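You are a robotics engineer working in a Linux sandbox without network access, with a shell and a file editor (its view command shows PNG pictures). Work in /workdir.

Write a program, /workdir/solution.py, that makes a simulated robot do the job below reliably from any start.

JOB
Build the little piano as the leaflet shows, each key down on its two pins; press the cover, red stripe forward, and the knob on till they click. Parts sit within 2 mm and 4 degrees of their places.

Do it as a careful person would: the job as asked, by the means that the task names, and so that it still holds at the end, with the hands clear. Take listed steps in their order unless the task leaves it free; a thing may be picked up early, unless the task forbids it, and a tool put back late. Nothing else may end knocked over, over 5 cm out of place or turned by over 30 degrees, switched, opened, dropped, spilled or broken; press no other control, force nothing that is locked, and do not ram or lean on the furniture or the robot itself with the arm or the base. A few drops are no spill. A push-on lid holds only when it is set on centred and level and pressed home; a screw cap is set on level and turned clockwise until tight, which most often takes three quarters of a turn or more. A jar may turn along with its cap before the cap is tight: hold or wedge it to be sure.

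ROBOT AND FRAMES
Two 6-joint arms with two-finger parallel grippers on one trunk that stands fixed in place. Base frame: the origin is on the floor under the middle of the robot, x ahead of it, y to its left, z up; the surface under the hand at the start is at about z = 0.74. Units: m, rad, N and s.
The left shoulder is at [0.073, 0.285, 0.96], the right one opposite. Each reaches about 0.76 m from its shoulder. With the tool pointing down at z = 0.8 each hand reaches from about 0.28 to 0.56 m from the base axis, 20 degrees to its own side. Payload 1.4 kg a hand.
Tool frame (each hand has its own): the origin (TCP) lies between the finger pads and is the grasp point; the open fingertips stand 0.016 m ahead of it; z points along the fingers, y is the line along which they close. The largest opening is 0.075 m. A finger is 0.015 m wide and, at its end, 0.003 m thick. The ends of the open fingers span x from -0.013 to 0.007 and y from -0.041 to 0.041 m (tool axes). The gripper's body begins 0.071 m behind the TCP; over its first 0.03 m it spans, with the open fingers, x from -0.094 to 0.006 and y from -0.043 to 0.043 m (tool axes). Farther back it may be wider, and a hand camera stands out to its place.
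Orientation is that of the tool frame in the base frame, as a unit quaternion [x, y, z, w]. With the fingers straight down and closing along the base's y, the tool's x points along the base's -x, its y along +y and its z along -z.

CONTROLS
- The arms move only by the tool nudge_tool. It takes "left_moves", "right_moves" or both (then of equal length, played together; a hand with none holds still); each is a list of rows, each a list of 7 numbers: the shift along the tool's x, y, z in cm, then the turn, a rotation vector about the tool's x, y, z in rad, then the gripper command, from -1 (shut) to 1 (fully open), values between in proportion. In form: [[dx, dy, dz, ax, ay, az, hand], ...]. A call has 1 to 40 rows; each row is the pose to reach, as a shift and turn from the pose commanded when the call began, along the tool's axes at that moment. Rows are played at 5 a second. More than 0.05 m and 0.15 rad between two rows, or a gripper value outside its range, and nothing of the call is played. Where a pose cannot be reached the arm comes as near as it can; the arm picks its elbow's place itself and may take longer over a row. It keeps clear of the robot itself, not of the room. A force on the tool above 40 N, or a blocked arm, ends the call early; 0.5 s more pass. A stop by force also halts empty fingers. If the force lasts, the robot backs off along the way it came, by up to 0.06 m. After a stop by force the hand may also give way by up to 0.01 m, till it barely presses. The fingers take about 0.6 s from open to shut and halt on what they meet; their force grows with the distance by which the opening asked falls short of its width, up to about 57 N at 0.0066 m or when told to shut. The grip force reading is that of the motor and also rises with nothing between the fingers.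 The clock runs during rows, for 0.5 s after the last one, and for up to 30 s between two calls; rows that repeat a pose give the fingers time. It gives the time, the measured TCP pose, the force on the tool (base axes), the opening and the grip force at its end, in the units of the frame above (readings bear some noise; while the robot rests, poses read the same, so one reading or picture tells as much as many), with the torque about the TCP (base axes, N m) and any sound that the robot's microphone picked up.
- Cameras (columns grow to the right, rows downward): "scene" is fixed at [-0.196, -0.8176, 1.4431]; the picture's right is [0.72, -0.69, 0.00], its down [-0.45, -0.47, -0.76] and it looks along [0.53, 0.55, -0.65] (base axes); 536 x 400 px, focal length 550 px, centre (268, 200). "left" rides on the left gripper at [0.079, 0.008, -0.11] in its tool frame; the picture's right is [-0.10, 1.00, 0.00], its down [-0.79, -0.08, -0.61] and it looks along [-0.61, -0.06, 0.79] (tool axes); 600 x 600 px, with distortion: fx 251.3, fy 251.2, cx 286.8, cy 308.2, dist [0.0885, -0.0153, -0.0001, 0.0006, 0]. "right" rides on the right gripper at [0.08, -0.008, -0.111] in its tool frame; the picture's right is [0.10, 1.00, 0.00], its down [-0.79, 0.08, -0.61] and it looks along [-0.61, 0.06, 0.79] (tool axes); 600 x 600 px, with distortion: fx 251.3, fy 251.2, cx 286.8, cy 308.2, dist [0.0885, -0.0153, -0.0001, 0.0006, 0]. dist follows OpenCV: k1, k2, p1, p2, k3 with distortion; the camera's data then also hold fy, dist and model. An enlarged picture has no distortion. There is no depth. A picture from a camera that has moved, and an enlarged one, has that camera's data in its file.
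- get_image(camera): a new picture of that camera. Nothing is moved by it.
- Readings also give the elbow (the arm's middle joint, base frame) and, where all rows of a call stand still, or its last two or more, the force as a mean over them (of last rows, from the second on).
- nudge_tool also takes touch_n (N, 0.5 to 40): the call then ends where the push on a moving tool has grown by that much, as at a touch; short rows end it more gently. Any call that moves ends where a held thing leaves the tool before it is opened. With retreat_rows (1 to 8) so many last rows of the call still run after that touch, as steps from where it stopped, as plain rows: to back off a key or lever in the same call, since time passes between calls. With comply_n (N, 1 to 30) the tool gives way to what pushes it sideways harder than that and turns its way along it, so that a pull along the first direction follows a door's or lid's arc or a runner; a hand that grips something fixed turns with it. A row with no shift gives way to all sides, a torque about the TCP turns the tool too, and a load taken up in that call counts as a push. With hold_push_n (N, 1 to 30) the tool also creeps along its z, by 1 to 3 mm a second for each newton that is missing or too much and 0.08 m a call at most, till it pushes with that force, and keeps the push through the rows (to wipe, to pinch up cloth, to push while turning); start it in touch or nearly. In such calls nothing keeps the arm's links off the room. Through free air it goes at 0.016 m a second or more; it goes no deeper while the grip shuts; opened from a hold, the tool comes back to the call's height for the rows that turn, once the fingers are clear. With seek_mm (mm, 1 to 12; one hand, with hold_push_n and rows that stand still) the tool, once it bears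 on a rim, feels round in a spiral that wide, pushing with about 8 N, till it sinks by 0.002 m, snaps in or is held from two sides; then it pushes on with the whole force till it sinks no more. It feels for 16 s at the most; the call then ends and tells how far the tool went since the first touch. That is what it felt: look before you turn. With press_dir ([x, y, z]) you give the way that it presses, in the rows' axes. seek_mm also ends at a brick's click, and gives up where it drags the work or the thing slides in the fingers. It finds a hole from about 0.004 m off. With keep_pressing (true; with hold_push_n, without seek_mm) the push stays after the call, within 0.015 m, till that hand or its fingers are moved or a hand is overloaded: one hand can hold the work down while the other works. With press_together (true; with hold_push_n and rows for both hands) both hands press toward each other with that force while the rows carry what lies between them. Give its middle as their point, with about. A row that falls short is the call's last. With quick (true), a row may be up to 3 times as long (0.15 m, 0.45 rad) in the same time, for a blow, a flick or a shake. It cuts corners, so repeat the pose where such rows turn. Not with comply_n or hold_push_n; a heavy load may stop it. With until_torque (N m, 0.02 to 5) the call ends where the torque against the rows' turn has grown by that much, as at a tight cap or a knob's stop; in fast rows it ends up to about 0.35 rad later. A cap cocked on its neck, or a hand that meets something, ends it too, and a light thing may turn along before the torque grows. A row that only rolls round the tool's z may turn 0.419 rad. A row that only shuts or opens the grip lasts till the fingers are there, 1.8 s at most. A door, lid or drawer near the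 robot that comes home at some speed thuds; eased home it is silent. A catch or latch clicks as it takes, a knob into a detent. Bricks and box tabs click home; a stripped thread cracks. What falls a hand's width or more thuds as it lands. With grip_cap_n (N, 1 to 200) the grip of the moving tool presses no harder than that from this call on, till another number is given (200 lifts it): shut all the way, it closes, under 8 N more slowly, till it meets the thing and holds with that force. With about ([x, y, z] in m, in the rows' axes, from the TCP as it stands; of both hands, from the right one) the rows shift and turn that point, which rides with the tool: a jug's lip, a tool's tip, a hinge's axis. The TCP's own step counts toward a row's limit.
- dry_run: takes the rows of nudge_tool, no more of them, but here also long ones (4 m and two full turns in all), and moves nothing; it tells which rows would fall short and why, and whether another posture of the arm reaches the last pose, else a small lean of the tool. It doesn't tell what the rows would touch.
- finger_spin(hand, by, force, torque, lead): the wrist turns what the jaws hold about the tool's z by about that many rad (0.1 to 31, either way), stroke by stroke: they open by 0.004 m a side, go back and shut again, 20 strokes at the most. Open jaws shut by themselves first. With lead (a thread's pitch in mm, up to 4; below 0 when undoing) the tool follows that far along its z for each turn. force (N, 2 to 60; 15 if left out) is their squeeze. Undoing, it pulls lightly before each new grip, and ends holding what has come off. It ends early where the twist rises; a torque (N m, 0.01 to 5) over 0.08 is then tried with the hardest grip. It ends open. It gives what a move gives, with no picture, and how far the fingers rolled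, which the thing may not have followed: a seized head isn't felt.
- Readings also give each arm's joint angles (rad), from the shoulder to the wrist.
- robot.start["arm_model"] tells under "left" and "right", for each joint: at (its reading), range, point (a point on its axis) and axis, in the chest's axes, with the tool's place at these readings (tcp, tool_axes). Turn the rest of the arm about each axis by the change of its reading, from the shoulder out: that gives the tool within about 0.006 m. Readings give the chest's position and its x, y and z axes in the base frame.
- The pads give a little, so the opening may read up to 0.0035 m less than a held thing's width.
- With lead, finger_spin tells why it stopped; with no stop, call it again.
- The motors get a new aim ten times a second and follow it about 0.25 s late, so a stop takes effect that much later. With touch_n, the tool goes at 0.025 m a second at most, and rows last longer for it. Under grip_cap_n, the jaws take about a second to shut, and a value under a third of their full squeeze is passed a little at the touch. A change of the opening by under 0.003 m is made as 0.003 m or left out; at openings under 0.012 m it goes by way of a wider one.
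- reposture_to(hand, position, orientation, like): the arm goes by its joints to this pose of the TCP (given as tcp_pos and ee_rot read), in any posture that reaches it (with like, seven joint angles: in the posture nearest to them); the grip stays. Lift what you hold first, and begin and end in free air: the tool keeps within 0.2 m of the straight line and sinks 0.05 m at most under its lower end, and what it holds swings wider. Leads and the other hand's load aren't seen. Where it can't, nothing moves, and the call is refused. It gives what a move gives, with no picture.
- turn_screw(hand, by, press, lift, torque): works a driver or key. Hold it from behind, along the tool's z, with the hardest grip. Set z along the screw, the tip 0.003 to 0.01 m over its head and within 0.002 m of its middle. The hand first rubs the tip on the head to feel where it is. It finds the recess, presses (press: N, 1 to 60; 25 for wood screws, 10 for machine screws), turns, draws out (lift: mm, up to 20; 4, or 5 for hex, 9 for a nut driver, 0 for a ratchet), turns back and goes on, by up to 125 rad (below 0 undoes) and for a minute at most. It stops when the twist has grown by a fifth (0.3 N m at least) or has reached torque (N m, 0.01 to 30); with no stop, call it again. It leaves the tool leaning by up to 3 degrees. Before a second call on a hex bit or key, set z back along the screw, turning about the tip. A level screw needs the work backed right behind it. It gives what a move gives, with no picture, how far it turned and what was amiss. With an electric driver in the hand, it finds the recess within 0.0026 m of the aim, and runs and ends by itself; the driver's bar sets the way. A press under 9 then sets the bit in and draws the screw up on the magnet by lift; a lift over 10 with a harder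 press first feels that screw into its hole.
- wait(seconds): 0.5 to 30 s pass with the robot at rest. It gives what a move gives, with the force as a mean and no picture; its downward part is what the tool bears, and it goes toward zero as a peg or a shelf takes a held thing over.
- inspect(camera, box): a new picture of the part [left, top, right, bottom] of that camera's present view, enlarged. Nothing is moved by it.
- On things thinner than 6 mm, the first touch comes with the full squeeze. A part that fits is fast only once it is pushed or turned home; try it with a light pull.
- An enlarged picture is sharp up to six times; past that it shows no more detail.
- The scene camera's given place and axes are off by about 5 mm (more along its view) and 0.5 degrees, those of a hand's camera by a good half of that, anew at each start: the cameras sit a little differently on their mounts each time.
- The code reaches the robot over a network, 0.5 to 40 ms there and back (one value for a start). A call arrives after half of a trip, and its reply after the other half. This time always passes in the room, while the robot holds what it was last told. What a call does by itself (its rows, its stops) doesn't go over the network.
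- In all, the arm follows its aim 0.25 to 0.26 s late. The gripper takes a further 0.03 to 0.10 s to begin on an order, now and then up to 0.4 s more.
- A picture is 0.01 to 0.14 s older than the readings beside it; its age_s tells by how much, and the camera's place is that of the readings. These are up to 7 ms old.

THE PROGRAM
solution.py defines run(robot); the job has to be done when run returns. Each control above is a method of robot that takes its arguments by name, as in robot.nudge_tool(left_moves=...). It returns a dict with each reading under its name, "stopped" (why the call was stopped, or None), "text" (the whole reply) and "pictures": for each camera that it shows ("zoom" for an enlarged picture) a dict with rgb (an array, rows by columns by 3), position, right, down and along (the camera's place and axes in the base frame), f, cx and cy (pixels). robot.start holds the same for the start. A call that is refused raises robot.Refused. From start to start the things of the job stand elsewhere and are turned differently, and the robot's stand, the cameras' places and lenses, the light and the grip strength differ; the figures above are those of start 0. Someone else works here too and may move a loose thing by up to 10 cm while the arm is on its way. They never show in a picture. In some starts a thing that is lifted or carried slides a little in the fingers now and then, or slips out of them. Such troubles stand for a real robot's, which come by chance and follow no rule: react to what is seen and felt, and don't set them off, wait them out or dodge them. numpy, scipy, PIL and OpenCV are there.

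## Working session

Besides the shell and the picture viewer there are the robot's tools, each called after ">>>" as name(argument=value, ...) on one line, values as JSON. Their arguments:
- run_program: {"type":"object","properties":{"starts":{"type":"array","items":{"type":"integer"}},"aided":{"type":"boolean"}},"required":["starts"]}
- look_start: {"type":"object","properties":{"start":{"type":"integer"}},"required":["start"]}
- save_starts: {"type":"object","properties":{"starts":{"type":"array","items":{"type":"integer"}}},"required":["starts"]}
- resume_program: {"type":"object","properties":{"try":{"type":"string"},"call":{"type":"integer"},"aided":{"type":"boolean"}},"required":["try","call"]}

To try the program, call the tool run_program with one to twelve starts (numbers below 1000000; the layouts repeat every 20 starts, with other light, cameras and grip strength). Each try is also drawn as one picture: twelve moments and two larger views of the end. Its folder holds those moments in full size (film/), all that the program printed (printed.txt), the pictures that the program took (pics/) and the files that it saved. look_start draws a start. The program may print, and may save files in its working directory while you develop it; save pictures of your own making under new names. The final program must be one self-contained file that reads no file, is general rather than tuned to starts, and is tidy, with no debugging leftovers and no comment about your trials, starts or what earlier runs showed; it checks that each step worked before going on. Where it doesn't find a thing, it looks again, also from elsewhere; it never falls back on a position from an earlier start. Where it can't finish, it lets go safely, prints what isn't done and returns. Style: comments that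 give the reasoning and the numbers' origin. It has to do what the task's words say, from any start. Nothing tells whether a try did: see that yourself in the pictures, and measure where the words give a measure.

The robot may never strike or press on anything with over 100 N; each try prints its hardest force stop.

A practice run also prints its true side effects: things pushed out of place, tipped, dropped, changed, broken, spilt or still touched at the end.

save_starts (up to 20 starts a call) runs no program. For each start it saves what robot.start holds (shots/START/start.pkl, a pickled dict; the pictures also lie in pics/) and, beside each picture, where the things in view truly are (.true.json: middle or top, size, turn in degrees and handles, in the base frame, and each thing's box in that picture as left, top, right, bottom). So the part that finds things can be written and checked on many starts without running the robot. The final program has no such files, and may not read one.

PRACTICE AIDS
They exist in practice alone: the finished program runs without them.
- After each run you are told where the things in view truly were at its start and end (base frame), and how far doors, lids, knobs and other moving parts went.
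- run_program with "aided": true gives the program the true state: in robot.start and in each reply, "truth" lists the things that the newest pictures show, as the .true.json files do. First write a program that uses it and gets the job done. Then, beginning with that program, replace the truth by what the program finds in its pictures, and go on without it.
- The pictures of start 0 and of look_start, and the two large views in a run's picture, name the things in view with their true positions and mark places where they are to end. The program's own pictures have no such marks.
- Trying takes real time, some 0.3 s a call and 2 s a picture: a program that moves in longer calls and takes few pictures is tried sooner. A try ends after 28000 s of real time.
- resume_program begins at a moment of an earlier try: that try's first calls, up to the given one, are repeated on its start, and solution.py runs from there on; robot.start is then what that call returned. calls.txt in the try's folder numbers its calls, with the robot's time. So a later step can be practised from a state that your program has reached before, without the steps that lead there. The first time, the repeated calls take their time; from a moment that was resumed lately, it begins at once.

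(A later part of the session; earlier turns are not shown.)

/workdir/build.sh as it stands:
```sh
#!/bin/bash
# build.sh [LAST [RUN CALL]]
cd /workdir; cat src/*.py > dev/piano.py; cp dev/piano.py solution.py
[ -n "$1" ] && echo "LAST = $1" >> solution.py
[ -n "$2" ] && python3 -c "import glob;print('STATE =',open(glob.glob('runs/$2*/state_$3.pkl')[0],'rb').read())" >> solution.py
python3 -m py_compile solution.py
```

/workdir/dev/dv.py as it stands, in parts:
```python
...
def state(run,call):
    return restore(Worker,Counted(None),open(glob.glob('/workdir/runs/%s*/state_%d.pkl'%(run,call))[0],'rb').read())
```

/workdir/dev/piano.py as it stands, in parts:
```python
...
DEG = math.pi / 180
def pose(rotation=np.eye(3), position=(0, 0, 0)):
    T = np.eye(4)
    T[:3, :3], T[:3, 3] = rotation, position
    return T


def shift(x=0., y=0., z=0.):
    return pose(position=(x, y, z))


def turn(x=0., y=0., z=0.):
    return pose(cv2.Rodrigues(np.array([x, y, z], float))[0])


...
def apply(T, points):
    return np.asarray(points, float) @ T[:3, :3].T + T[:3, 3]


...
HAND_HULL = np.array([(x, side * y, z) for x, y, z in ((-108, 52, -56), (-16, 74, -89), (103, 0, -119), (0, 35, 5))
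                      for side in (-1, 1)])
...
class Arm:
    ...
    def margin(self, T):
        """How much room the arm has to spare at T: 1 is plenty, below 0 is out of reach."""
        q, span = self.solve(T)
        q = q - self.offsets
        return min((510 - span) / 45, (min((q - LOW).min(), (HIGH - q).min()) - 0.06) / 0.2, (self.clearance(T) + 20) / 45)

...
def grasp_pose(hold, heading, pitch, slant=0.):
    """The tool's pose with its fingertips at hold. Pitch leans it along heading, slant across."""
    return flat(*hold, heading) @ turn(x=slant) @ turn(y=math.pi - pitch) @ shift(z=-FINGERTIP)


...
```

```bash
cd /workdir; cat src/h_plan.py; sed -n 1,200p src/i_work.py
```

```text
# ----------------------------------------------------------------------------------------
# Choosing grasps, and a place for the bed
# ----------------------------------------------------------------------------------------

FINGERTIP = 16.
HOVER = 55.                 # from this far above a grasp the camera sees the whole part
PITCHES = np.array([0, 10, -10, 20, -20, 28]) * DEG
SLANTS = np.array([0, 6, -6, 11, -11, 16, -16]) * DEG
REGRASP_COST = 6.
# Corners of the hand's bulk in the tool frame: fingers' backs, body and camera.
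BULK = np.array([(x, side * y, z) for x, y, z in ((-60, 50, -60), (6, 50, -60), (-94, 43, -71), (105, 30, -100))
                 for side in (-1, 1)])


def grasp_pose(hold, heading, pitch, slant=0.):
    """The tool's pose with its fingertips at hold. Pitch leans it along heading, slant across."""
    return flat(*hold, heading) @ turn(x=slant) @ turn(y=math.pi - pitch) @ shift(z=-FINGERTIP)


def grasp_on(part, backward, pitch, slant=0.):
    """The fingers close across the part, and the camera rides over one end of it.

    A key is put in with the camera over its front. The cover is held off its middle, which
    brings its near end into the picture.
    """
    heading = math.atan2(part.long_axis[1], part.long_axis[0]) + math.pi * backward
    hold = part.hold - (18 * part.long_axis * (-1) ** backward if part is COVER else 0)
    return grasp_pose(hold, heading, pitch, slant)


class Way:
    """A way to pick a part up."""

    def __init__(self, cost, arm, seen, backward, pitch, slant, spin):
        self.cost, self.arm, self.seen, self.slant, self.spin = cost, arm, seen, slant, spin
        self.grasp = grasp_on(seen.part, backward, pitch)
        self.approach = grasp_on(seen.part, backward, pitch, slant)
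        self.note = '%s back%d pitch%d slant%d cost%.1f' % (arm.side, backward, round(pitch / DEG), round(slant / DEG), cost)  #D

    @property
    def pick(self):
        """The tool's pose. The knob has no front, so its own turn is left out."""
        T = self.seen.pose
        return (flat(*T[:3, 3], self.spin) if self.seen.part.round else T) @ self.approach


class Planner(Bench):
    def strain(self, arm, T):
        """A cost for working at T and just above it; infinite if that is out of reach."""
        # The leaflet stands behind the farthest things, and leans back by a quarter of its height.
        bulk = apply(T, BULK)
        if (bulk[:, 0] > self.far + 0.25 * (bulk[:, 2] - LEVEL)).any():
            return math.inf
        margin = arm.margin(T)
        if margin > 0.1:
            margin = min(margin, arm.margin(shift(z=HOVER) @ T) + 0.1)
        return max(0., 0.8 - margin) ** 2 * 2 if margin > 0.1 else math.inf

    def ways_to_pick(self, seen, any_end=False):
        part, ways = seen.part, []
        for arm in self.arms:
            if np.linalg.norm((seen.middle - arm.base)[:2]) > 720:
                continue
            bearing = math.atan2(*(seen.middle - arm.base)[1::-1])
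            for backward in (0, 1) if any_end or part is COVER else (0,):
                for pitch in PITCHES:
                    options = []
                    for slant in SLANTS:
                        way = Way((pitch / 0.3) ** 2 + (slant / 0.2) ** 2, arm, seen, backward, pitch, slant, bearing - 90 * DEG)
                        if all(way.cost < other.cost for other in options):
                            way.cost += self.strain(arm, way.pick) + 10 * (arm.clearance(way.pick) < seen.refused + 4)
                            options.append(way)
                    ways += [way for way in sorted(options, key=lambda way: way.cost)[:1] if way.cost < math.inf]
        return sorted(ways, key=lambda way: way.cost)

    def best_way(self, ways, target):
        """The cheapest of ways that also reaches target with the part, as (cost, way)."""
        best = math.inf, None
        for way in ways:
            if way.cost >= best[0]:
                break
            T = target @ way.grasp
            stretch = max(0., way.arm.solve(shift(z=20) @ T)[1] - 470)      # a nearly straight arm lands badly
            cost = way.cost + self.strain(way.arm, T) + (stretch / 17) ** 2
            if cost < best[0]:
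                best = cost, way
        return best

    def placeable(self, part, target):
        return any(self.strain(arm, target @ grasp_on(part, backward, pitch)) < math.inf
                   for pitch in PITCHES for arm in self.arms for backward in range(1 + (part is COVER)))

    def finger_room(self, seen):
        """The gap beside a part where it is gripped, up to 30 mm."""
        part, gaps = seen.part, [30.]
        across = np.abs(np.cross(part.long_axis, (0, 0, 1)))
        for other in self.loose:
            if other is not seen and other.views > 1:
                points = apply(inv(seen.pose) @ other.pose, other.part.outline) - part.hold
                gaps += list(np.abs(points[np.abs(points @ part.long_axis) < 35] @ across) - part.width / 2)
        return min(gaps)

    def spots(self, seen):
        """Places on the trays' floors where a part could be set down, 18 mm clear of all else."""
        part = seen.part
        taken = cKDTree(np.vstack([other.outline for other in self.loose if other is not seen and other.views != 1]
                                  + [apply(self.bed, BED_OUTLINE)[:, :2]] + self.clutter))
        for floor in self.floors:
            xs, ys = (np.arange(low + 10, high, 25) for low, high in zip(floor.min_bound, floor.max_bound))
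            for x, y, yaw in product(xs, ys, np.arange(1 if part.round else 12) * 30 * DEG):
                spot = Sighting(part, flat(x, y, LEVEL, yaw) @ shift(-part.middle[0], -part.middle[1]), 1.)
                points = spot.outline
                if ((points @ floor.equations[:, :2].T + floor.equations[:, 2]).max() < 5
                        and taken.query(points)[0].min() > 18):
                    yield spot

    def best_detour(self, seen, target):
        """For a part that no grasp brings to target: a way to pick it up, and a spot from which one does."""
        ways, best = self.ways_to_pick(seen, any_end=True), (math.inf, None, None)
        for spot in self.spots(seen):
            cost, way = self.best_way(ways, spot.pose)
            cost += 0.002 * np.linalg.norm(spot.middle - seen.middle)
            if cost < best[0]:
                best = min(best, (cost + self.best_way(self.ways_to_pick(spot), target)[0], way, spot),
                           key=lambda option: option[0])
        return best[1:]

    def crowding(self, bed):
        """How far the bed at this pose would push into the trays, which end 20 mm beyond the parts."""
        points = apply(inv(bed), np.vstack([apply(seen.pose, seen.part.outline) for seen in self.loose if seen.views > 1]))
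        gaps = np.maximum(BED.corners.min(0) - points, points - BED.corners.max(0))[:, :2].max(1)
        return max(0., 22 - gaps.min())

    def bed_costs(self, steps):
        """A function that tells how hard steps would be with the bed at a given pose."""
        spare = {part: self.sightings(part) for part, _ in steps}
        picks = [(part, seat, self.ways_to_pick(spare[part].pop(0))) for part, seat in steps]

        def cost(bed):
            total = 0.
            for part, seat, ways in picks:
                direct = self.best_way(ways, bed @ seat)[0]
                total += min(direct, REGRASP_COST) if direct < math.inf or self.placeable(part, bed @ seat) else 100
            return total
        return cost

    def best_bed_pose(self, cost):
        """Where to put the bed: facing the robot, and no nearer to the table's edge than things lie now."""
        middle = apply(self.bed, BED_MIDDLE)
        options = []
        for yaw in np.arange(-120, -59, 10) * DEG:
            nearest = self.near - apply(turn(z=yaw), BED.corners - BED_MIDDLE)[:, 0].min() + 10
            for x in np.arange(max(nearest, 280), max(nearest, middle[0]) + 20, 30):
                for y in middle[1] + np.array([0, -20, 20, -40, 40]):
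                    T = flat(x, y, self.bed[2, 3], yaw) @ shift(*-BED_MIDDLE)
                    effort = 0.1 * self.crowding(T) + 0.003 * np.linalg.norm(middle[:2] - (x, y)) + (yaw + 90 * DEG) ** 2
                    options.append((effort, T))
        best = math.inf, None
        for effort, T in sorted(options, key=lambda option: option[0]):
            if effort < min(best[0], 4):
                best = min(best, (effort + cost(T), T), key=lambda option: option[0])
        return best


# ----------------------------------------------------------------------------------------
# Handling
# ----------------------------------------------------------------------------------------

TIP = np.array([[0, 0, FINGERTIP]])
TIP_CORNERS = np.array([(x, 0, z) for x, z in ((6, 16), (-4.4, 16), (-11.7, 8.7))])
RIM_SEEN = 0.11             # contrast of a rim under a key; shadows alone stay below 0.1
PRESS = 28.                 # N; push fits need up to 30, and the arm presses a little harder than told
# The bed is dragged by a cheek, between the pins: hold, width, cost.
HANDLES = [((-117.4, 14, 20), 44.8, 0.), ((101.4, 14, 20), 12.8, 1.)]


def squared(grasp, part):
    """The grasp once the pads have drawn the part to their middle and set it square."""
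    y = np.cross(part.long_axis, (0, 0, 1))
    y *= np.sign(y @ grasp[:3, 1])
    z = unit(grasp[:3, 2] - y * (y @ grasp[:3, 2]))
    return pose(np.array([np.cross(y, z), y, z]).T, grasp[:3, 3] - y * (y @ grasp[:3, 3]))


def hole_errors(part, T):
    """Where each hole is, from where it belongs; T is the part's pose from its seat."""
    return apply(T, part.holes) - part.holes


class Worker(Planner):
    # -- the bed

    def track_bed(self, view, others=(), pictures=None):
        """Measures the bed from nearby; False if it is not where it was."""
        pivot = apply(inv(self.bed), view.arm.tool[:3, 3]) * [1, 1, 0] + [0, 0, KEY_LEVEL]
        for spread, reaches in (([3, 3, 2, .008, .008, .015], (8, 5, 3, 2)), ([12, 12, 3, .01, .01, .06], (20, *WIDE))):
            fit = view.fit(self.piano, self.bed, spread, others, reaches, pivot=pivot, pictures=pictures)
            log('   bed', fit.shares * 100, brief(inv(self.bed) @ fit.pose))  #D
            keep('bed', view, pictures or [view.picture], len(self.piano), self.bed, fit.pose, fit.score, view.arm.part and view.arm.part.name, view.arm.grasp)  #D
            if fit.score > FAIR:
                self.bed = fit.pose
                return True
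        return False

    def bed_path(self, goal):
        """Poses that lead the bed to goal. It is turned where its corners (154 mm out) have room."""
        start, end = apply(self.bed, BED_MIDDLE), apply(goal, BED_MIDDLE)
        yaw = yaw_of(self.bed)
        angle = wrap(yaw_of(goal) - yaw)
        stops = [(*start, yaw), (*end, yaw + angle)]
        if abs(angle) > 15 * DEG:
            y = np.concatenate([seen.outline[:, 1] for seen in self.loose])
            right, left = y[y < start[1]].max(initial=-1e3) + 180, y[y > start[1]].min(initial=1e3) - 180
            hub = max(end[0], self.near + 135), np.clip(end[1], right, left) if right < left else (left + right) / 2, end[2]
            stops[1:1] = [(*hub, yaw), (*hub, yaw + angle)]
        path = []
        for a, b in zip(np.array(stops), np.array(stops[1:])):
            count = math.ceil(max(np.linalg.norm(b[:2] - a[:2]) / 10, abs(b[3] - a[3]) / 0.07, 1))
            path += [flat(*a + (b - a) * (i + 1) / count) @ shift(*-BED_MIDDLE) for i in range(count)]
        return path

    def best_stroke(self, path):
        """The arm and grasp that carry the bed farthest along path, with the width there and that part of path."""
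        options = []
        for arm, (hold, width, cost), heading, pitch in product(self.arms, HANDLES, (90 * DEG, -90 * DEG), PITCHES[:5]):
            grasp = grasp_pose(hold, heading, pitch)
            clear = takewhile(lambda T: arm.clearance(T @ grasp) > 15, [self.bed] + path)
            strains = list(takewhile(math.isfinite, (self.strain(arm, T @ grasp) for T in clear)))
            if len(strains) > 1:
                cost += (pitch / 0.3) ** 2 + np.mean(strains) + (len(strains) <= len(path)) * (12 - 8 * len(strains) / len(path))
                options.append((cost, arm, grasp, width, path[:len(strains) - 1]))
        return min(options, key=lambda option: option[0])[1:] if options else None

    def drag_bed(self, goal):
        """One stroke toward goal; True if the hand went all the way. The bed slides on its feet."""
        whole = self.bed_path(goal)
        stroke = self.best_stroke(whole)
        if not stroke:
            return False
        arm, grasp, width, path = stroke
        log('stroke', arm.side, width, brief(grasp), len(path), len(whole))  #D
        self.go(arm, shift(z=HOVER) @ self.bed @ grasp)
        arm.jaws(width + 18)
        before = self.bed
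        if not self.track_bed(View(arm)) or np.linalg.norm(untwist(inv(before) @ self.bed)[:3]) > 15:
            return False
        arm.settle(shift(z=20) @ self.bed @ grasp, TIP, (3, 4), 3)
        arm.glide(self.bed @ grasp, 4.)
        arm.jaws(0)
        if abs(arm.width - width + 1.5) < 4:
            grasp = inv(self.bed) @ arm.tool
            goals = [arm.joints(T @ grasp) for T in path]
            arm.play(goals + goals[-1:])
            for _ in range(0 if arm.halted else 3):     # the soft arm trails under the bed's friction
                lag = goals[-1] - arm.q
                log('   lag', lag * 1e3, arm.reply[arm.side + '_wrist_force'])  #D
                arm.play([arm.solve(arm.command)[0] + 0.7 * np.clip(lag, -0.05, 0.05)] * 3)
            arm.play([arm.q] * 3)
            moved = arm.tool @ inv(grasp)
            self.bed = flat(*moved[:2, 3], self.bed[2, 3], yaw_of(moved))
        arm.jaws(width + 14)
        arm.glide(shift(z=30) @ arm.tool, 6.)
        self.rise(arm, CLEAR_HEIGHT)
        return len(path) == len(whole)

    def place_bed(self):
        """Turns the bed to face the robot, where both arms reach it well."""
        cost, beyond = self.bed_costs(STEPS), np.zeros(3)
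        for _ in range(6):
            least, goal = self.best_bed_pose(cost)
            log('bed at', brief(self.bed), cost(self.bed), 'goal', brief(goal), least, beyond)  #D
            if cost(self.bed) < least + 1.5:
                break
            complete = self.drag_bed(shift(*beyond) @ goal)
            self.seek_bed()
            if complete:        # the hand gives under the bed's friction, so the next stroke aims beyond
                beyond[:2] = np.clip(beyond + 0.8 * (apply(goal, BED_MIDDLE) - apply(self.bed, BED_MIDDLE)), -16, 16)[:2]

    # -- picking up

    def see_again(self, way):
        """Looks at the part that the hand hovers over. False if it no longer lies as it did."""
        seen, view = way.seen, View(way.arm)
        again = view.examine(seen.part, seen.pose, self.obstacles, (0, -6, 6))
        log('   again', again.score, again.lead, brief(inv(seen.pose) @ again.pose), again.pose[2, 3])  #D
        if again.score < GOOD:
            seen.views = 0
            return False
        same_way = seen.part.round or again.pose[:3, 1] @ seen.pose[:3, 1] > 0
        if not same_way and again.lead < seen.lead / 2:
            again.pose, same_way = reversed_pose(seen.part, again.pose), True
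        seen.pose, seen.lead = again.pose, max(seen.lead, again.lead)
        if seen.part not in PUSH_FITS:
            seen.rim = view.rim_contrast(seen.part, seen.pose)
            log('   rim', seen.rim)  #D
        return same_way

    def see_closer(self, way):
        """A last look from just above the part, which takes out what the arm erred on its way down."""
        seen, view = way.seen, View(way.arm)
        pictures = [view.close_up(apply(seen.pose, seen.part.shape.corners))]
        starts = view.likely_slips(pictures[0], seen.pose, SHARP.middle, 0.01)[:1] if seen.part is SHARP else [np.eye(4)]
        spread = np.r_[1.5 + 2.5 * seen.part.long_axis[:2], 1.5, .005, .005, 1e-3 if seen.part.round else .01]
        fit = view.fit(seen.part.body, seen.pose, spread, self.obstacles, WIDE[1:] if seen.part in WHITES else NARROW, starts, seen.part.middle, pictures)
        log('   closer', fit.score, brief(inv(seen.pose) @ fit.pose))  #D
        keep('closer', view, pictures, seen.part.name, seen.pose, fit.pose, fit.score)  #D
        if fit.score > FAIR:
            seen.pose = fit.pose
        return fit.shares.max() > GOOD      # its sides are still where they were

    def let_go(self, arm, room):
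        """Opens the fingers by room and lifts them off the part."""
        width, arm.part = arm.part.width, None
        arm.jaws(width + room)
        arm.glide(shift(z=30) @ arm.tool, 4.)

    def pick(self, way):
        """Picks a part up; False if that failed."""
        arm, seen, part = way.arm, way.seen, way.seen.part
        room = np.clip(self.finger_room(seen) - 6, 7, 20)       # a finger is up to 6 mm thick there
        log('pick', part.name, way.note, 'room', room)  #D
        self.go(arm, shift(z=HOVER) @ way.pick)
        arm.jaws(part.width + room)
        if not self.see_again(way):
            return False
        above = shift(z=part.high[2] - part.hold[2] + 5)
        arm.settle(above @ way.pick, TIP, (room / 6, 4), 4)
        if not self.see_closer(way):
            return False
        if seen.rim > RIM_SEEN and seen.prised < RIM / 3:
            self.prise(way, seen.pose)
            return False
        for tolerance in (1.8, 2.3, math.inf):
            arm.glide(way.pick, 3.)
            log('   at pick', (apply(arm.tool, TIP) - apply(way.pick, TIP))[0])  #D
            if arm.halted:
                seen.refused = arm.clearance(way.pick)
                arm.glide(shift(z=30) @ arm.tool, 4.)
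                return False
            if abs((apply(arm.tool, TIP) - apply(way.pick, TIP))[0, 2]) < tolerance:
                break
            arm.glide(above @ way.pick, 4.)
            arm.settle(above @ way.pick, TIP, (room / 6, 2), 3)
        grasp = squared(inv(way.pick @ inv(way.approach)) @ arm.tool, part)
        if way.slant:
            arm.jaws(part.width + 0.5)      # tips the part square to the pads before they press hard
        arm.jaws(0)
        arm.part, arm.grasp = part, grasp
        log('   width', arm.width, brief(grasp))  #D
        if not -5 < arm.width - part.width < 2.5:
            self.let_go(arm, room)
            return False
        gripped = arm.tool
        arm.glide(shift(z=25) @ gripped, 4.)
        if self.tray_hangs(way):
            arm.glide(gripped, 4.)
            self.let_go(arm, room)
            self.prise(way, gripped @ inv(grasp))
            return False
        self.loose.remove(seen)
        return True

    def tray_hangs(self, way):
        """Whether a rim that ran under the key's rear hole is still there now that the key is lifted."""
```

```bash
cd /workdir; sed -n 200,490p src/i_work.py; cat src/j_run.py src/y_dev.py src/z_run.py
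```

```text
        """Whether a rim that ran under the key's rear hole is still there now that the key is lifted."""
        arm, seen = way.arm, way.seen
        if seen.rim < RIM_SEEN or seen.prised > 5:
            return False
        steps = View(arm).rim_steps(seen.part, arm.tool @ inv(arm.grasp), 55)
        log('   hangs', seen.rim, np.linalg.norm(steps, axis=2).max(1) * 100)  #D
        return np.linalg.norm(steps, axis=2).max() > 0.6 * seen.rim

    def prise(self, way, T):
        """Works a key at T up off the rim that is wedged in its rear hole.

        The fingertips stand on the rim and grip it there. Rolled about one of them, it comes up
        by about 3 mm, and the tray feels no pull.
        """
        arm, part = way.arm, way.seen.part

        def rolled(tool, side, angle):
            pivot = pose(T[:3, :3], apply(tool, TIP)[0]) @ shift(side * (part.width / 2 + 3))
            return pivot @ turn(y=side * angle) @ inv(pivot) @ tool

        options = product([T @ grasp_pose((0, REAR_PIN, RIM), 90 * DEG, pitch) for pitch in PITCHES[:3]], (-1, 1))
        tool, side = max(options, key=lambda option: min(0.7, *(arm.margin(rolled(*option, angle)) for angle in (0, 0.6))))
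        log('   prise', brief(inv(T) @ tool), side, [round(arm.margin(rolled(tool, side, a)), 2) for a in (0, 0.6)])  #D
        arm.settle(shift(z=17) @ tool, TIP, (1.5, 3), 3)
        arm.glide(shift(z=-7) @ tool, 3.)
        arm.jaws(0)
        tool = arm.tool
        arm.part, arm.grasp = part, inv(T) @ tool
        log('   on rim', apply(inv(T) @ tool, TIP), arm.width)  #D
        lead = np.zeros(2)          # against the soft arm's drift, which would drag the tray
        for angle, height in ((0.2, -4), (0.4, -4), (0.6, -4), (0.6, 6), (0.4, 6), (0.2, 6), (0, 6), (0, 4)):
            goal = rolled(tool, side, angle)
            arm.glide(shift(*lead, height) @ goal)
            lead += 0.5 * (apply(goal, TIP) - apply(arm.tool, TIP))[0, :2]
        self.let_go(arm, 9)
        way.seen.prised += 1

    def fit_held(self, view, pictures):
        """Measures how the part sits in the fingers. It can slide along them and swing between them."""
        arm, part = view.arm, view.arm.part
        guess, pivot = arm.tool @ inv(arm.grasp), apply(arm.grasp, (0, 0, 10))
        along, across = part.long_axis, np.abs(np.cross(part.long_axis, (0, 0, 1)))

        def spread(slide, sink, swing):
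            return np.r_[0.6 + slide * along + (0, 0, sink), ((0.01 + swing * across)[:2]), 1e-3 if part.round else 0.01]

        if part is SHARP:
            fit = max((view.fit(part.body, guess, spread(6, 1, 0.05), (), (3, 2, 2), [start], pivot, pictures[1:])
                       for start in view.likely_slips(pictures[1], guess, pivot, 0.45)[:4]), key=lambda fit: fit.support.prod())
        else:
            fit = view.fit(part.body, guess, spread(1.5, 0.5, 0.007), self.obstacles, WIDE[1:], pivot=pivot, pictures=pictures)
            log('   held', fit.shares * 100, fit.support, brief(inv(guess) @ fit.pose))  #D
            if fit.score < 0.65:
                starts = [shift(*pivot) @ turn(*angle * across) @ shift(*slide * along - pivot)
                          for angle in (0, 0.1, -0.1, 0.2, -0.2, 0.35, -0.35) for slide in (0, 6, -6)]
                moved = view.fit(part.body, guess, spread(8, 3, 0.2), self.obstacles, WIDE[1:], starts, pivot, pictures)
                fit = moved if moved.shares.sum() > fit.shares.sum() + 0.25 else fit      # chance gains less
        log('   hold', fit.shares * 100, fit.support, brief(inv(guess) @ fit.pose))  #D
        keep('held', view, pictures, part.name, guess, fit.pose, fit.score)  #D
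        if fit.score > FAIR:
            arm.grasp = inv(fit.pose) @ arm.tool
        return fit.score > FAIR

    def set_down(self, arm, spot):
        """Lays the held part down on spot. False if something is in the way there."""
        T = spot.pose @ arm.grasp
        log('set down', brief(spot.pose))  #D
        self.go(arm, shift(z=HOVER) @ T)
        clutter = View(arm).clutter(spot)
        log('   clutter', len(clutter))  #D
        if len(clutter) > 15:
            self.clutter += clutter
            return False
        arm.settle(shift(z=20) @ T, TIP, (3, 4), 2)
        arm.glide(shift(z=-1) @ T)
        if arm.tool[2, 3] > T[2, 3] + 6:
            self.clutter.append(spot.middle[:2])
            self.rise(arm, CLEAR_HEIGHT)
            return False
        lying = arm.tool @ inv(arm.grasp)
        spot.pose, spot.views = flat(*lying[:2, 3], LEVEL, yaw_of(lying)), 2
        self.loose.append(spot)
        self.let_go(arm, 12)
        return True

    def put_aside(self, arm):
        """Lays the held part down on the nearest free spot within reach."""
        held = Sighting(arm.part, arm.tool @ inv(arm.grasp), 1.)
        for _ in range(6):
            options = [(self.strain(arm, spot.pose @ arm.grasp) + 0.002 * np.linalg.norm(spot.middle - held.middle), spot)
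                       for spot in self.spots(held)]
            cost, spot = min(options, key=lambda option: option[0], default=(math.inf, None))
            if cost < math.inf and self.set_down(arm, spot):
                return
        raise Stuck("there is no room to lay the %s down" % arm.part.name)

    # -- putting in

    def over(self, arm, seat, height):
        """The tool's pose that holds its part height above seat."""
        return self.bed @ seat @ shift(z=height) @ arm.grasp

    def within_reach(self, arm, seat):
        """Whether the held part can be put in. Leaning by over 35 degrees, the hand would meet the piano."""
        poses = [self.over(arm, seat, height) for height in (0, 40)]
        return min(map(arm.margin, poses)) > 0 and -poses[0][2, 2] > math.cos(35 * DEG)

    def hover(self, arm, seat):
        """Where the held part is looked at. A sharp shows best against the white of E and F."""
        height = HOVER - 10
        if arm.part is SHARP:
            eye = apply(arm.grasp, arm.mount[:3, 3])
            front = SHARP.low[1] + (SHARP.low[1] - eye[1]) * (height - KEY_HEIGHT) / eye[2]
            T = self.over(arm, shift(-PITCH, -54 - front, KEY_LEVEL), height)
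            if arm.margin(T) > 0:
                return T
        return self.over(arm, seat, height)

    def measure(self, arm, seat, refit=True):
        """The held part's hole errors, with it and the bed seen in the same pictures.

        None if either is not seen.
        """
        view, corners = View(arm), arm.part.shape.corners
        pictures = [view.picture, view.close_up(apply(arm.tool @ inv(arm.grasp), corners[corners[:, 1] > -45]))]
        if not self.track_bed(view, arm.load, pictures):
            self.rise(arm, CLEAR_HEIGHT)
            self.seek_bed()
            return None
        if refit and not self.fit_held(view, pictures):
            return None
        errors = hole_errors(arm.part, inv(self.bed @ seat) @ arm.tool @ inv(arm.grasp))
        log('  holes', errors.ravel())  #D
        return errors

    def line_up(self, arm, seat):
        """Brings the holes right over their pins, whose points catch within about 1.5 mm."""
        part = arm.part
        height = part.pins.max() + 4
        for n in range(8):
            if not self.within_reach(arm, seat):
                return False
            arm.settle(self.over(arm, seat, height), apply(inv(arm.grasp), part.holes), (0.5 if n else 2.5, 1.5), 4)
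            errors = None if arm.halted else self.measure(arm, seat, part is not SHARP)
            if errors is None:
                return False
            if np.linalg.norm(errors[:, :2], axis=1).max() < 0.7 + 0.07 * n and np.abs(errors[:, 2] - height).max() < 2.5:
                return True
        return False

    def lower(self, arm, seat):
        """Slides the part down its pins as far as the fingers have room. True if it is on all of them."""
        part = arm.part
        height = max(0., part.beside + 0.7 - seat[2, 3] - apply(arm.grasp, TIP_CORNERS)[:, 2].min())
        arm.glide(self.over(arm, seat, height))
        log('   glide', height, hole_errors(part, inv(self.bed @ seat) @ arm.tool @ inv(arm.grasp)).ravel(), arm.reply[arm.side + '_wrist_force'])  #D
        errors = self.measure(arm, seat, part is not SHARP)
        if part in PUSH_FITS and errors is not None and errors[:, 2].max() > height + 4.5:
            arm.press(12., seek_mm=4)       # their holes are tight, so it feels round for them
            log('   sought', arm.clicks)  #D
            if arm.clicks:
                return True
            errors = self.measure(arm, seat)
        if errors is None:
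            return False
        # A pin that is not yet well inside its hole has to be right under it.
        allowed = np.where(errors[:, 2] < part.pins - 3, 2.5, 1.2)
        return (errors[:, 2] < height + 4.5).all() and (np.linalg.norm(errors[:, :2], axis=1) < allowed).all()

    def insert(self, arm, seat):
        """Brings the held part onto its pins. If it catches, it is tried again a little to the side."""
        for dx, dy in ((0, 0), (0, 0), (0, 1.2), (0, -1.2), (0.8, 0), (-0.8, 0)):
            aim = seat @ shift(dx, dy)
            if arm.halted or not self.within_reach(arm, seat):
                return False
            self.go(arm, self.hover(arm, seat))
            if self.measure(arm, seat) is not None and self.line_up(arm, aim):
                if self.lower(arm, aim):
                    return True
                arm.glide(shift(z=25) @ arm.tool, 3.)
        return False

    # -- making sure

    def feel(self, arm, part, seat, grasp, point, force=0.):
        """How high a point of a part's top stands above its place, felt with shut fingertips.

        They are aimed 6 mm too low, which makes some 4 N; with force they then press that hard.
        """
        T = self.bed @ seat @ pose(grasp[:3, :3], (*point[:2], part.high[2])) @ shift(z=-FINGERTIP)
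        arm.jaws(0)
        if np.linalg.norm((apply(arm.tool, TIP) - apply(T, TIP))[0, :2]) > 4:
            self.go(arm, shift(z=35) @ T)
            arm.settle(shift(z=20) @ T, TIP, (2, 3), 3)
        lowest = apply(T, TIP_CORNERS)[:, 2].min() - apply(T, TIP)[0, 2]
        arm.glide(shift(z=-6 - lowest) @ T, 3.)
        if force:
            arm.press(force)
        height = apply(inv(self.bed @ seat) @ arm.tool, TIP_CORNERS)[:, 2].min() - part.high[2]
        log('  felt', height, arm.clicks, arm.reply[arm.side + '_wrist_force'])  #D
        arm.glide(shift(z=25) @ arm.tool, 6.)
        return height

    def seat_part(self, arm, seat):
        """Lets go of the part that is on its pins and sees it home.

        None if it is home, else how high it has stayed above its seat.
        """
        part, grasp = arm.part, arm.grasp
        if part not in PUSH_FITS:
            self.let_go(arm, 7)
            height = self.feel(arm, part, seat, grasp, (0, apply(grasp, TIP)[0, 1]))
            return None if abs(height) < 2.5 else height        # on a pin's point it stands 5 mm or more higher
        if not arm.clicks:
            arm.press(PRESS)
        log('  pressed', arm.clicks, hole_errors(part, inv(self.bed @ seat) @ arm.tool @ inv(grasp)).ravel())  #D
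        self.let_go(arm, 7)
        for point in [*part.holes * 0.8, part.hold]:
            if not arm.clicks:
                height = self.feel(arm, part, seat, grasp, point, PRESS + 2)
        return None if arm.clicks or height < 1.5 else height

    def take_back(self, arm, part, grasp, T):
        """Grips a part that has stayed on top of its pins, at about T, and lifts it off."""
        arm.jaws(part.width + 9)
        arm.settle(shift(z=25) @ T @ grasp, TIP, (1.5, 3), 3)
        arm.glide(T @ grasp, 3.)
        arm.part, arm.grasp = part, squared(inv(T) @ arm.tool, part)
        arm.jaws(0)
        arm.glide(shift(z=30) @ arm.tool, 3.)

    def put_in(self, arm, seat):
        """Puts the held part in its seat; failing that, it is laid aside."""
        part, arm.clicks = arm.part, 0
        for _ in range(3):
            if not self.insert(arm, seat):
                break
            grasp = arm.grasp
            height = self.seat_part(arm, seat)
            if height is None:
                return True
            self.take_back(arm, part, grasp, self.bed @ seat @ shift(z=max(height, 0)))
        self.put_aside(arm)
        return False

    def add(self, part, seat):
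        """One step of the leaflet."""
        self.clutter = []
        for _ in range(12):
            if not self.sightings(part) and not self.seek([part], [seen.middle[:2] for seen in self.loose if seen.part is part]):
                raise Stuck("the %s is not to be found" % part.name)
            target, spot = self.bed @ seat, None
            way = min((self.best_way(self.ways_to_pick(seen), target) for seen in self.sightings(part)),
                      key=lambda option: option[0])[1]
            if way is None:
                way, spot = self.best_detour(self.sightings(part)[0], target)
            if way is None:
                raise Stuck("the %s cannot be brought to its place" % part.name)
            arm = way.arm
            try:
                if not self.pick(way):
                    continue
                if spot:
                    if not self.set_down(arm, spot):
                        self.put_aside(arm)
                elif self.put_in(arm, seat):
                    self.piano.append((part.shape, seat))
                    return
            except Slipped:
                log('SLIPPED', brief(arm.tool))  #D
                lost = Sighting(part, arm.tool @ inv(arm.grasp), 0.)
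                lost.views, arm.part = 0, None
                self.loose.append(lost)
                arm.jaws(FULL_OPENING)
        raise Stuck("the %s would not go in" % part.name)

    def withdraw(self):
        """Lays down whatever is still held, and takes both hands away from the work."""
        for arm in self.arms:
            if arm.part:
                with suppress(Stuck, Slipped):
                    self.put_aside(arm)
                arm.part = None
            arm.jaws(max(arm.width, 30))
            self.park(arm)


def run(robot):
    worker = Worker(robot)
    try:
        worker.calibrate()
        worker.take_stock()
        worker.place_bed()
        for part, seat in STEPS:
            worker.add(part, seat)
        print("The piano is built.")
    except (Stuck, robot.Refused) as trouble:
        left = [part.name for part, _ in STEPS[len(worker.piano) - 1:]]
        print("Stopped: %s. Not put on: %s." % (trouble, ", ".join(left)))
    with suppress(robot.Refused):
        worker.withdraw()
import io, os  #D
class Counted:  #D
    def __init__(self, robot, calls=0): self.robot, self.calls = robot, calls  #D
    def __getattr__(self, name):  #D
        f = getattr(self.robot, name)  #D
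        if name in ('start', 'Refused'): return f  #D
        def call(**k): self.calls += 1; return f(**k)  #D
        return call  #D
SHARED = [BED, *WHITES, SHARP, COVER, KNOB] + [p.shape for p in (*WHITES, SHARP, COVER, KNOB)]  #D
class Saver(pickle.Pickler):  #D
    def persistent_id(self, o): return 'robot' if isinstance(o, Counted) else next((i for i, s in enumerate(SHARED) if s is o), None)  #D
def checkpoint(w, tag):  #D
    robot = w.arms[0].robot  #D
    state = {**w.__dict__, 'arms': [{**a.__dict__, 'reply': {k: v for k, v in a.reply.items() if k != 'pictures'}} for a in w.arms], 'loose': [s.__dict__ for s in w.loose]}  #D
    with open('state_%d.pkl' % robot.calls, 'wb') as f: Saver(f).dump((robot.calls, state))  #D
    log('CHECKPOINT', robot.calls, tag)  #D
def restore(cls, robot, data):  #D
    u = pickle.Unpickler(io.BytesIO(data)); u.persistent_load = lambda i: robot if i == 'robot' else SHARED[i]  #D
    robot.calls, state = u.load()  #D
    def make(c, d): o = c.__new__(c); o.__dict__.update(d); return o  #D
    return make(cls, {'clutter': [], **state, 'arms': [make(Arm, {'clicks': 0, **a}) for a in state['arms']], 'loose': [make(Sighting, {'rim': 0., 'prised': 0, 'refused': -math.inf, **s}) for s in state['loose']]})  #D
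STATE, LAST = None, 15  #D
def run(robot):
    robot = Counted(robot)
    worker = restore(Worker, robot, STATE) if STATE else Worker(robot)
    try:
        try:
            if worker.bed is None:
                worker.calibrate()
                worker.take_stock()
                checkpoint(worker, 'stock')
            if len(worker.piano) == 1:
                worker.place_bed()
            for part, seat in STEPS[len(worker.piano) - 1:LAST]:
                checkpoint(worker, part.name)
                worker.add(part, seat)
            print('built')
        except Stuck as e:
            print(e, len(worker.piano) - 1)
            log('STUCK', e)
        worker.withdraw()
    finally:
        pickle.dump(KEPT, open('kept.pkl', 'wb'))
```

```bash
cd /workdir; cat dev/fd.py dev/xd.py dev/dv.py dev/lg.py dev/ed.py; ls runs | tail -30
```

```text
from dv import *
import collections
def samples(runs=('048','049','050')):
    for run in runs:
        G=collections.OrderedDict()
        for tag,v,P,*a in kept(run):
            if tag=='fallen': G.setdefault(a[0],[]).append((v,a))
        for k,g in G.items():
            _,name,point,t,bed,n,loose=g[-1][1]
            piano=[(BED,np.eye(4))]+[(p.shape,s) for p,s in STEPS[:n-1]]
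            yield run,k,PARTS[name],point,t,[v for v,_ in g],[(s,bed@P) for s,P in piano],[(PARTS[n].shape,T) for n,T in loose]
def crop(v,c,half=130,size=260):
    u=v.pixels(np.array([c]))[0]; return cv2.resize(cv2.getRectSubPix(v.picture.rgb.astype(np.uint8),(2*half,2*half),tuple(map(float,u))),(size,size))
if __name__=='__main__':
    ims=[]
    for run,k,part,point,t,views,piano,loose in samples():
        if (run,k) in (('048',2),('049',0),('049',2),('049',7),('050',4)):
            ims+=[crop(v,np.array(t['centre'])*1e3,110,250) for v in views]+[np.zeros((250,250,3),np.uint8)]*(4-len(views))
    mont(ims,4)

def drop(w, part, seat, stage, rng):
    target = w.bed @ seat
    if not w.sightings(part): return
    way = min((w.best_way(w.ways_to_pick(s), target) for s in w.sightings(part)), key=lambda o: o[0])[1]
    if way is None: return
    arm = way.arm
    if not w.pick(way):
        w.seek([part], [way.seen.middle[:2]])
        way = min((w.best_way(w.ways_to_pick(s), target) for s in w.sightings(part)), key=lambda o: o[0])[1]
        if way is None or not w.pick(way): return
        arm = way.arm
    w.rise(arm, CLEAR_HEIGHT)
    H = w.hover(arm, seat)
    if stage < 1: arm.move(blend(arm.tool, H, stage)); nxt = blend(arm.tool, H, 0.3)
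    elif stage == 1: arm.move(H); nxt = H
    else: arm.move(H); arm.land(w.over(arm, seat, part.pins.max() + 4)); nxt = arm.command
    at = arm.tool @ inv(arm.grasp); arm.part = None
    arm.grip = 2 * (part.width + 5) / 75 - 1
    arm.play([arm.solve(arm.command)[0]] * 2 + [arm.solve(nxt)[0]] * 2)
    point = apply(at, part.middle)
    arm.jaws(75); w.rise(arm, CLEAR_HEIGHT)
    truth = {}
    for roll, slant, lean in ((0, 0, 0), (0.9, 0.35, 0), (-0.9, -0.35, 0), (0, 0, 0.55)):
        view = w.look_at(point, 240., roll, slant, lean)
        if not view: continue
        for t in view.arm.robot.get_image(camera=view.arm.side)['truth']:
            truth[t['name'], tuple(t['centre'])] = t
        name = {'sharp': 'sharp key', 'cover': 'key cover', 'knob': 'volume knob'}.get(part.name, part.name.lower() + ' note key')
        c = [t for t in truth.values() if t['name'] == name and not any(np.linalg.norm(np.array(t['centre']) * 1e3 - m) < 6 for m in [s.middle for s in w.loose] + [apply(P, part.middle) for s, P in w.obstacles] + DONE)]
        t = min(c, key=lambda t: np.linalg.norm(np.array(t['centre']) * 1e3 - point), default=None)
        keep('fallen', view, [view.picture], len(DONE), part.name, point, t, w.bed, len(w.piano), [(s.part.name, s.pose) for s in w.loose])
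    DONE.append(np.array(t['centre']) * 1e3 if t else point)
    print(part.name, stage, 'from', point.round(), t and ((np.array(t['centre']) * 1e3 - point).round(), t['tilt'], t['foot_top_z']))
DONE = []
def run(robot):
    w = restore(Worker, Counted(robot), STATE); rng = np.random.default_rng(1)
    try:
        for i, stage in PLAN:
            try: drop(w, *STEPS[i], stage, rng)
            except Slipped: print('slipped')
    finally:
        pickle.dump(KEPT, open('kept.pkl', 'wb'))
from piano import *
import pickle,glob,json,time,sys
from PIL import Image
np.set_printoptions(precision=2,suppress=True,linewidth=200)
def show(T): v=untwist(T); return np.r_[v[:3],np.degrees(v[3:])]
def rect(p,T,xr,yr,res=0.2,grid=10,gamma=1):
    X,Y=np.meshgrid(np.arange(xr[0],xr[1],res),np.arange(yr[1],yr[0],-res))
    uv=p.pixels(apply(T,np.stack([X,Y,X*0],-1))).astype(np.float32)
    im=np.clip(cv2.remap(p.rgb,uv[...,0],uv[...,1],cv2.INTER_CUBIC),0,255); im=(255*(im/255.)**gamma).astype(np.uint8)
    if grid:
        for x in np.arange(np.ceil(xr[0]/grid),xr[1]/grid)*grid:
            u=int(round((x-xr[0])/res)); im[::4,u:u+1]=(255,255,255); cv2.putText(im,'%g'%x,(u-10,10),0,0.36,(255,255,0),1)
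        for y in np.arange(np.ceil(yr[0]/grid),yr[1]/grid)*grid:
            v=int(round((yr[1]-y)/res)); im[v:v+1,::4]=(255,255,255); cv2.putText(im,'%g'%y,(0,v+3),0,0.36,(255,255,0),1)
    return im
def mont(ims,cols=3,size=None,out='/workdir/view/a.png'):
    if size: ims=[cv2.resize(i,(size,int(size*i.shape[0]/i.shape[1])),interpolation=cv2.INTER_AREA) for i in ims]
    H=max(i.shape[0] for i in ims);W=max(i.shape[1] for i in ims); m=np.zeros((H*((len(ims)+cols-1)//cols),W*min(cols,len(ims)),3),np.uint8)
    for k,i in enumerate(ims): m[k//cols*H:k//cols*H+i.shape[0],k%cols*W:k%cols*W+i.shape[1]]=i
    Image.fromarray(m).save(out)
def logs(pat='/workdir/runs/01[56]_*'):
    for d in sorted(glob.glob(pat)):
        start,log,tr=pickle.load(open(d+'/log.pkl','rb')); yield d.split('/')[-1],type('R',(),dict(start=start)),log,tr
def loadpic(path):
    p=json.load(open(path[:-4]+'.json')); p['rgb']=np.array(Image.open(path).convert('RGB')); P=Picture(p)
    U,_,V=np.linalg.svd(np.array([p['right'],p['down'],p['along']]).T); P.T=pose(U@V,np.array(p['position'])*1000); return P
def draw(p,m,scale=1,gamma=1):
    im=cv2.resize((255*(p.rgb/255)**gamma).astype(np.uint8),None,fx=scale,fy=scale,interpolation=cv2.INTER_CUBIC)
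    if not m.expected: return im
    off=np.full(len(m.at),9.); off[m.found]=m.offsets
    for u,o in zip((m.at+.5)*scale-.5,off):
        cv2.circle(im,(int(u[0]*16),int(u[1]*16)),18,(0,255,0) if abs(o)<1 else (255,255,0) if o<9 else (255,0,255),-1,cv2.LINE_AA,4)
    return im
def truth_pose(t,origin=(0,0,0)):
    return flat(t['centre'][0]*1000,t['centre'][1]*1000,t['foot_top_z'][0]*1000,np.radians(t['yaw']))@shift(*origin)
from scipy.spatial import cKDTree
def edges_of(body):
    return np.vstack([np.hstack([apply(P,s.edges[:,:3]),s.edges[:,9:],np.abs(s.edges[:,3:6]@P[:3,:3].T)]) for s,P in body])
def ba(build,P,free,obs,reaches,sig=3.,verbose=True):
    """obs: dict(items=[(pic,arg)],pose,guess,spread,pivot,others(arg,T)). build(P,arg)->body"""
    P0=dict(P); P=dict(P)
    for reach in reaches:
        cache={}
        def get(arg):
            if arg not in cache:
                b=build(P,arg); E=edges_of(b); D=[]
                for k in free:
                    E2=edges_of(build({**P,k:P[k]+1e-3},arg)); d,j=cKDTree(E2).query(E); D.append(np.where(d[:,None]<0.02,(E2[j]-E)[:,:4]/1e-3,0))
                cache[arg]=b,np.stack(D,-1) if D else np.zeros((len(E),4,0))
            return cache[arg]
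        data=[]
        for o in obs:
            c=shift(*o.get('pivot',(0,0,0))); A=[];B=[];r=[]; o['ms']=[]
            for p,arg in o['items']:
                b,D=get(arg); m=EdgeMatch(p,[(s,inv(c)@T) for s,T in b],o['pose']@c,o['others'](arg,o['pose']) if 'others' in o else [],reach); o['ms'].append(m)
                A.append(m.rows); r.append(m.offsets); B.append(np.einsum('ni,nik->nk',m.rows[:,:3],D[m.index,:3])+np.linalg.norm(m.rows[:,:3],axis=1)[:,None]*D[m.index,3])
            pr=np.diag(1/np.array(o['spread'],float)**2)
            data.append([np.vstack(A),np.vstack(B),np.concatenate(r),pr,pr@untwist(inv(o['pose']@c)@o['guess']@c),np.zeros(6),c])
        dq=np.zeros(len(free))
        for scale in np.geomspace(reach,max(0.5,reach/5),5):
            H=np.eye(len(free))/sig**2; g=np.array([P0[k]-P[k] for k in free])/sig**2; back=[]
            for A,B,r,pr,pull,mv,c in data:
                w=1/(1+((r-A@mv-B@dq)/scale)**2)**2/max(1,reach/3)**2/2; I=np.linalg.inv(A.T@(A*w[:,None])+pr); K=B.T@(A*w[:,None]); u=I@(A.T@(w*r)+pull)
                H+=B.T@(B*w[:,None])-K@I@K.T; g+=B.T@(w*r)-K@u; back.append((u,I@K.T))
            dq=np.linalg.solve(H,g) if len(free) else dq
            for d,(u,V) in zip(data,back): d[5]=u-V@dq
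        res=[]
        for o,(A,B,r,pr,pull,mv,c) in zip(obs,data):
            o['pose']=o['pose']@c@twist(mv)@inv(c); e=r-A@mv-B@dq; res.append(e); o['score']=(np.abs(e)<1).sum()/(sum(m.expected for m in o['ms'])+1)
        for k,x in zip(free,dq): P[k]+=x
        if verbose: print(reach,'n',sum(map(len,res)),'med',np.median(np.abs(np.concatenate(res))).round(3),'score',np.mean([o['score'] for o in obs]).round(2))
    if len(free): print(', '.join('%s=%.2f(%.2f)'%(k,P[k],s) for k,s in zip(free,np.sqrt(np.diag(np.linalg.inv(H))))))
    return P
def kept(run):
    out=[]
    for tag,cam,mount,width,ps,*a in pickle.load(open(glob.glob('/workdir/runs/%s*/kept.pkl'%run)[0],'rb')):
        if tag=='tau': continue
        P=[]
        for d in ps:
            p=Picture.__new__(Picture); p.__dict__.update(d); p.rgb=cv2.imdecode(d['rgb'],1).astype(np.float32); P.append(p)
        v=View.__new__(View); v.camera=cam; v.mount=mount; v.width=width; v.picture=P[0]; v.hand=[(s,inv(mount)@T) for s,T in gripper(width)]
        yield (tag,v,P,*a)
PARTS={p.name:p for p,_ in STEPS}
def state(run,call):
    return restore(Worker,Counted(None),open(glob.glob('/workdir/runs/%s*/state_%d.pkl'%(run,call))[0],'rb').read())
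import sys,glob,re,numpy as np
# condensed log: one line per pick, with anomalies
def nums(s): return [float(x) for x in re.findall(r'-?\d+\.?\d*',s)]
for d in sorted(glob.glob('/workdir/runs/%s*'%sys.argv[1])):
    print('==',d.split('/')[-1]); row=''; prev=None; quiet=[]
    def flush():
        global row
        if row: print(row) if '!' in row or len(sys.argv)>2 else quiet.append(row.split()[0])
        row=''
    for l in open(d+'/log.txt'):
        l=l[5:].strip(); w=l.split()
        if not w: continue
        if w[0]=='pick': flush(); row=' '.join(w[1:-2]).replace('back','b').replace('pitch','p').replace('slant','s').replace('cost','c'); nh=0; ng=0
        elif w[0] in('again','closer'):
            if float(w[1])<0.6: row+=' !%s%s'%(w[0],w[1])
        elif w[0]=='at': 
            e=nums(l); row+=' z%.1f'%e[2]+('!' if abs(e[2])>2.5 or np.hypot(*e[:2])>4 else '')
        elif w[0]=='hold':
            e=nums(l)
            if min(e[:2])<55 or max(map(abs,e[4:7]))>4.5 or max(map(abs,e[7:]))>3: row+=' !hold%s'%(e[:2]+e[4:],)
        elif w[0]=='holes': nh+=1; row+='.'+('!' if nh==7 else '')
        elif w[0]=='glide': ng+=1; row+=' G'+('!%s '%prev if ng>1 else ''); prev=nums(l)[:7]
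        elif w[0]=='felt': row+=' f%.1f'%float(w[1])+('!' if abs(float(w[1]))>1.6 else '')
        elif w[0]=='pressed': row+=' P'+w[1]+('!' if w[1]!='1' else '')
        elif w[0]=='bed' and w[1] not in('at','view'):
            e=nums(l)
            if min(e[:2])<50: row+=' !bed%s'%e[:2]
        elif w[0]=='PLAY' and 'snap' not in l: row+=' !'+l[:150]
        elif w[0] in('SLIPPED','STUCK','set'): row+=' !'+l[:60]
        elif w[0]=='calibrated': print('cal',np.sort(nums(l.split(']')[0]))[[6,-2,-1]] if len(nums(l.split(']')[0]))>7 else l,end=' ')
        elif w[0]=='stroke': print('stroke',w[1],w[-2]+'/'+w[-1],end=' ')
        elif w[0]=='survey': row+=' S' if row else ''; print('s',end='') if not row else 0
        elif w[0]=='CHECKPOINT' and w[2]=='C': print()
    flush(); print('quiet:',len(quiet))
def sub(f,a,b,n=1):
    f='/workdir/src/'+f.replace('.py','')+'.py'; s=open(f).read(); assert a in s,(f,a); open(f,'w').write(s.replace(a,b,n))
def between(f,a,b,new):
    f='/workdir/src/'+f.replace('.py','')+'.py'; s=open(f).read(); i=s.index(a); j=s.index(b,i) if b else len(s); open(f,'w').write(s[:i]+new+s[j:])
037_start26
038_start32
039_start26
040_start26
041_start31
042_start33
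042_start34
042_start35
042_start36
042_start37
042_start38
042_start39
042_start51
043_start38
044_start100
044_start101
044_start102
044_start103
044_start104
044_start106
044_start107
044_start112
044_start117
044_start118
045_start36
046_start106
047_start103
048_start35
049_start102
050_start107
```

View /workdir/start0/pics/000_scene.png

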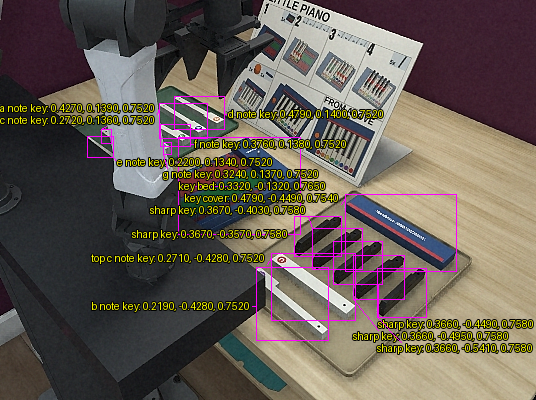

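```bash
cd /workdir; ./build.sh; cd dev; cat > t47.py <<'E'
from dv import *
w=state('042_start35',421)
L,R=w.arms
rots=Rotation.random(1500,random_state=0).as_matrix()
def wrist(T): return apply(T,(-43.8,0,-200))
for A,B in((L,R),(R,L)):
  for k in (1,2,3):
    for back in (0,1):
        t=time.time()
        GA=shift(0,-20,12)@turn(y=k*90*DEG)@grasp_pose((0,0,-3),90*DEG+math.pi*back,0)
        best=[]
        for pos in ((330,0,950),(400,0,950),(330,0,1020),(400,0,1020)):
          for r in rots:
            T=pose(r,pos); TA=T@GA
            if apply(TA,HAND_HULL)[:,2].min()<830: continue
            ma=A.margin(TA)
            if ma<0.3: continue
            for bb in(0,1):
                TB=T@grasp_pose((0,25,10),90*DEG+math.pi*bb,0)
                if apply(TB,HAND_HULL)[:,2].min()<830: continue
                m=min(ma,B.margin(TB),B.margin(TB@shift(z=-50)))
                sep=(wrist(TA)-wrist(TB))[1]*(1 if A is L else -1)
                if m>0.3 and sep>200: best.append((min(m,1)+sep/1000,bb,sep,pos,TA[:3,2],TB[:3,2],T[:3,1]))
        best.sort(key=lambda b:-b[0])
        print(A.side,k,back,len(best),[sum(b[1]==i for b in best) for i in(0,1)],best and [np.round(x,2) for x in best[0]],round(time.time()-t,1))
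E
python3 t47.py | sed 's/array//g;s/np.float64//g;s/np.int64//g'
```

```text
left 1 0 3 [0, 3] [(0.97), (1), (200.86), ([330,   0, 950]), ([ 0.77, -0.55, -0.32]), ([ 0.02,  0.52, -0.86]), ([-0.64, -0.65, -0.41])] 0.3
left 1 1 139 [4, 135] [(1.3), (1), (303.68), ([330,   0, 950]), ([ 0.65, -0.71, -0.27]), ([ 0.49,  0.66, -0.57]), ([-0.58, -0.24, -0.78])] 0.3
left 2 0 9 [7, 2] [(1.35), (0), (422.4), ([ 330,    0, 1020]), ([-0.17, -0.98, -0.06]), ([0.17, 0.98, 0.06]), ([-0.02, -0.05,  1.  ])] 0.3
left 2 1 6 [2, 4] [(1.43), (1), (425.37), ([ 330,    0, 1020]), ([-0.11, -0.99,  0.03]), ([ 0.11,  0.99, -0.03]), ([-0.01, -0.03, -1.  ])] 0.3
left 3 0 169 [162, 7] [(1.31), (0), (305.26), ([ 330,    0, 1020]), ([ 0.67, -0.7 , -0.24]), ([ 0.72,  0.7 , -0.03]), ([ 0.19, -0.15,  0.97])] 0.3
left 3 1 7 [7, 0] [(1.13), (0), (208.09), ([330,   0, 950]), ([ 0.47, -0.8 , -0.38]), ([ 0.01,  0.44, -0.9 ]), ([0.88, 0.42, 0.21])] 0.3
right 1 0 183 [179, 4] [(1.3), (0), (304.02), ([330,   0, 950]), ([-0.3 ,  0.72, -0.63]), ([ 0.  , -0.66, -0.75]), ([ 0.95,  0.22, -0.2 ])] 0.3
right 1 1 5 [5, 0] [(1.22), (0), (223.7), ([330,   0, 950]), ([ 0.34,  0.57, -0.75]), ([-0.23, -0.72, -0.66]), ([ 0.91, -0.39,  0.12])] 0.4
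right 2 0 6 [6, 0] [(1.43), (0), (425.43), ([ 330,    0, 1020]), ([-0.09,  1.  ,  0.  ]), ([ 0.09, -1.  , -0.  ]), ([0.09, 0.01, 1.  ])] 0.5
right 2 1 4 [0, 4] [(1.28), (1), (424.86), ([ 330,    0, 1020]), ([-0.04,  1.  , -0.01]), ([ 0.04, -1.  ,  0.01]), ([-0.73, -0.04, -0.68])] 0.5
right 3 0 2 [0, 2] [(1.22), (1), (216.64), ([330,   0, 950]), ([ 0.4 ,  0.22, -0.89]), ([-0.32, -0.88, -0.36]), ([-0.86,  0.43, -0.28])] 0.4
right 3 1 157 [7, 150] [(1.3), (1), (304.51), ([330,   0, 950]), ([ 0.72,  0.7 , -0.07]), ([ 0.63, -0.69, -0.37]), ([-0.31,  0.22, -0.93])] 0.4
```

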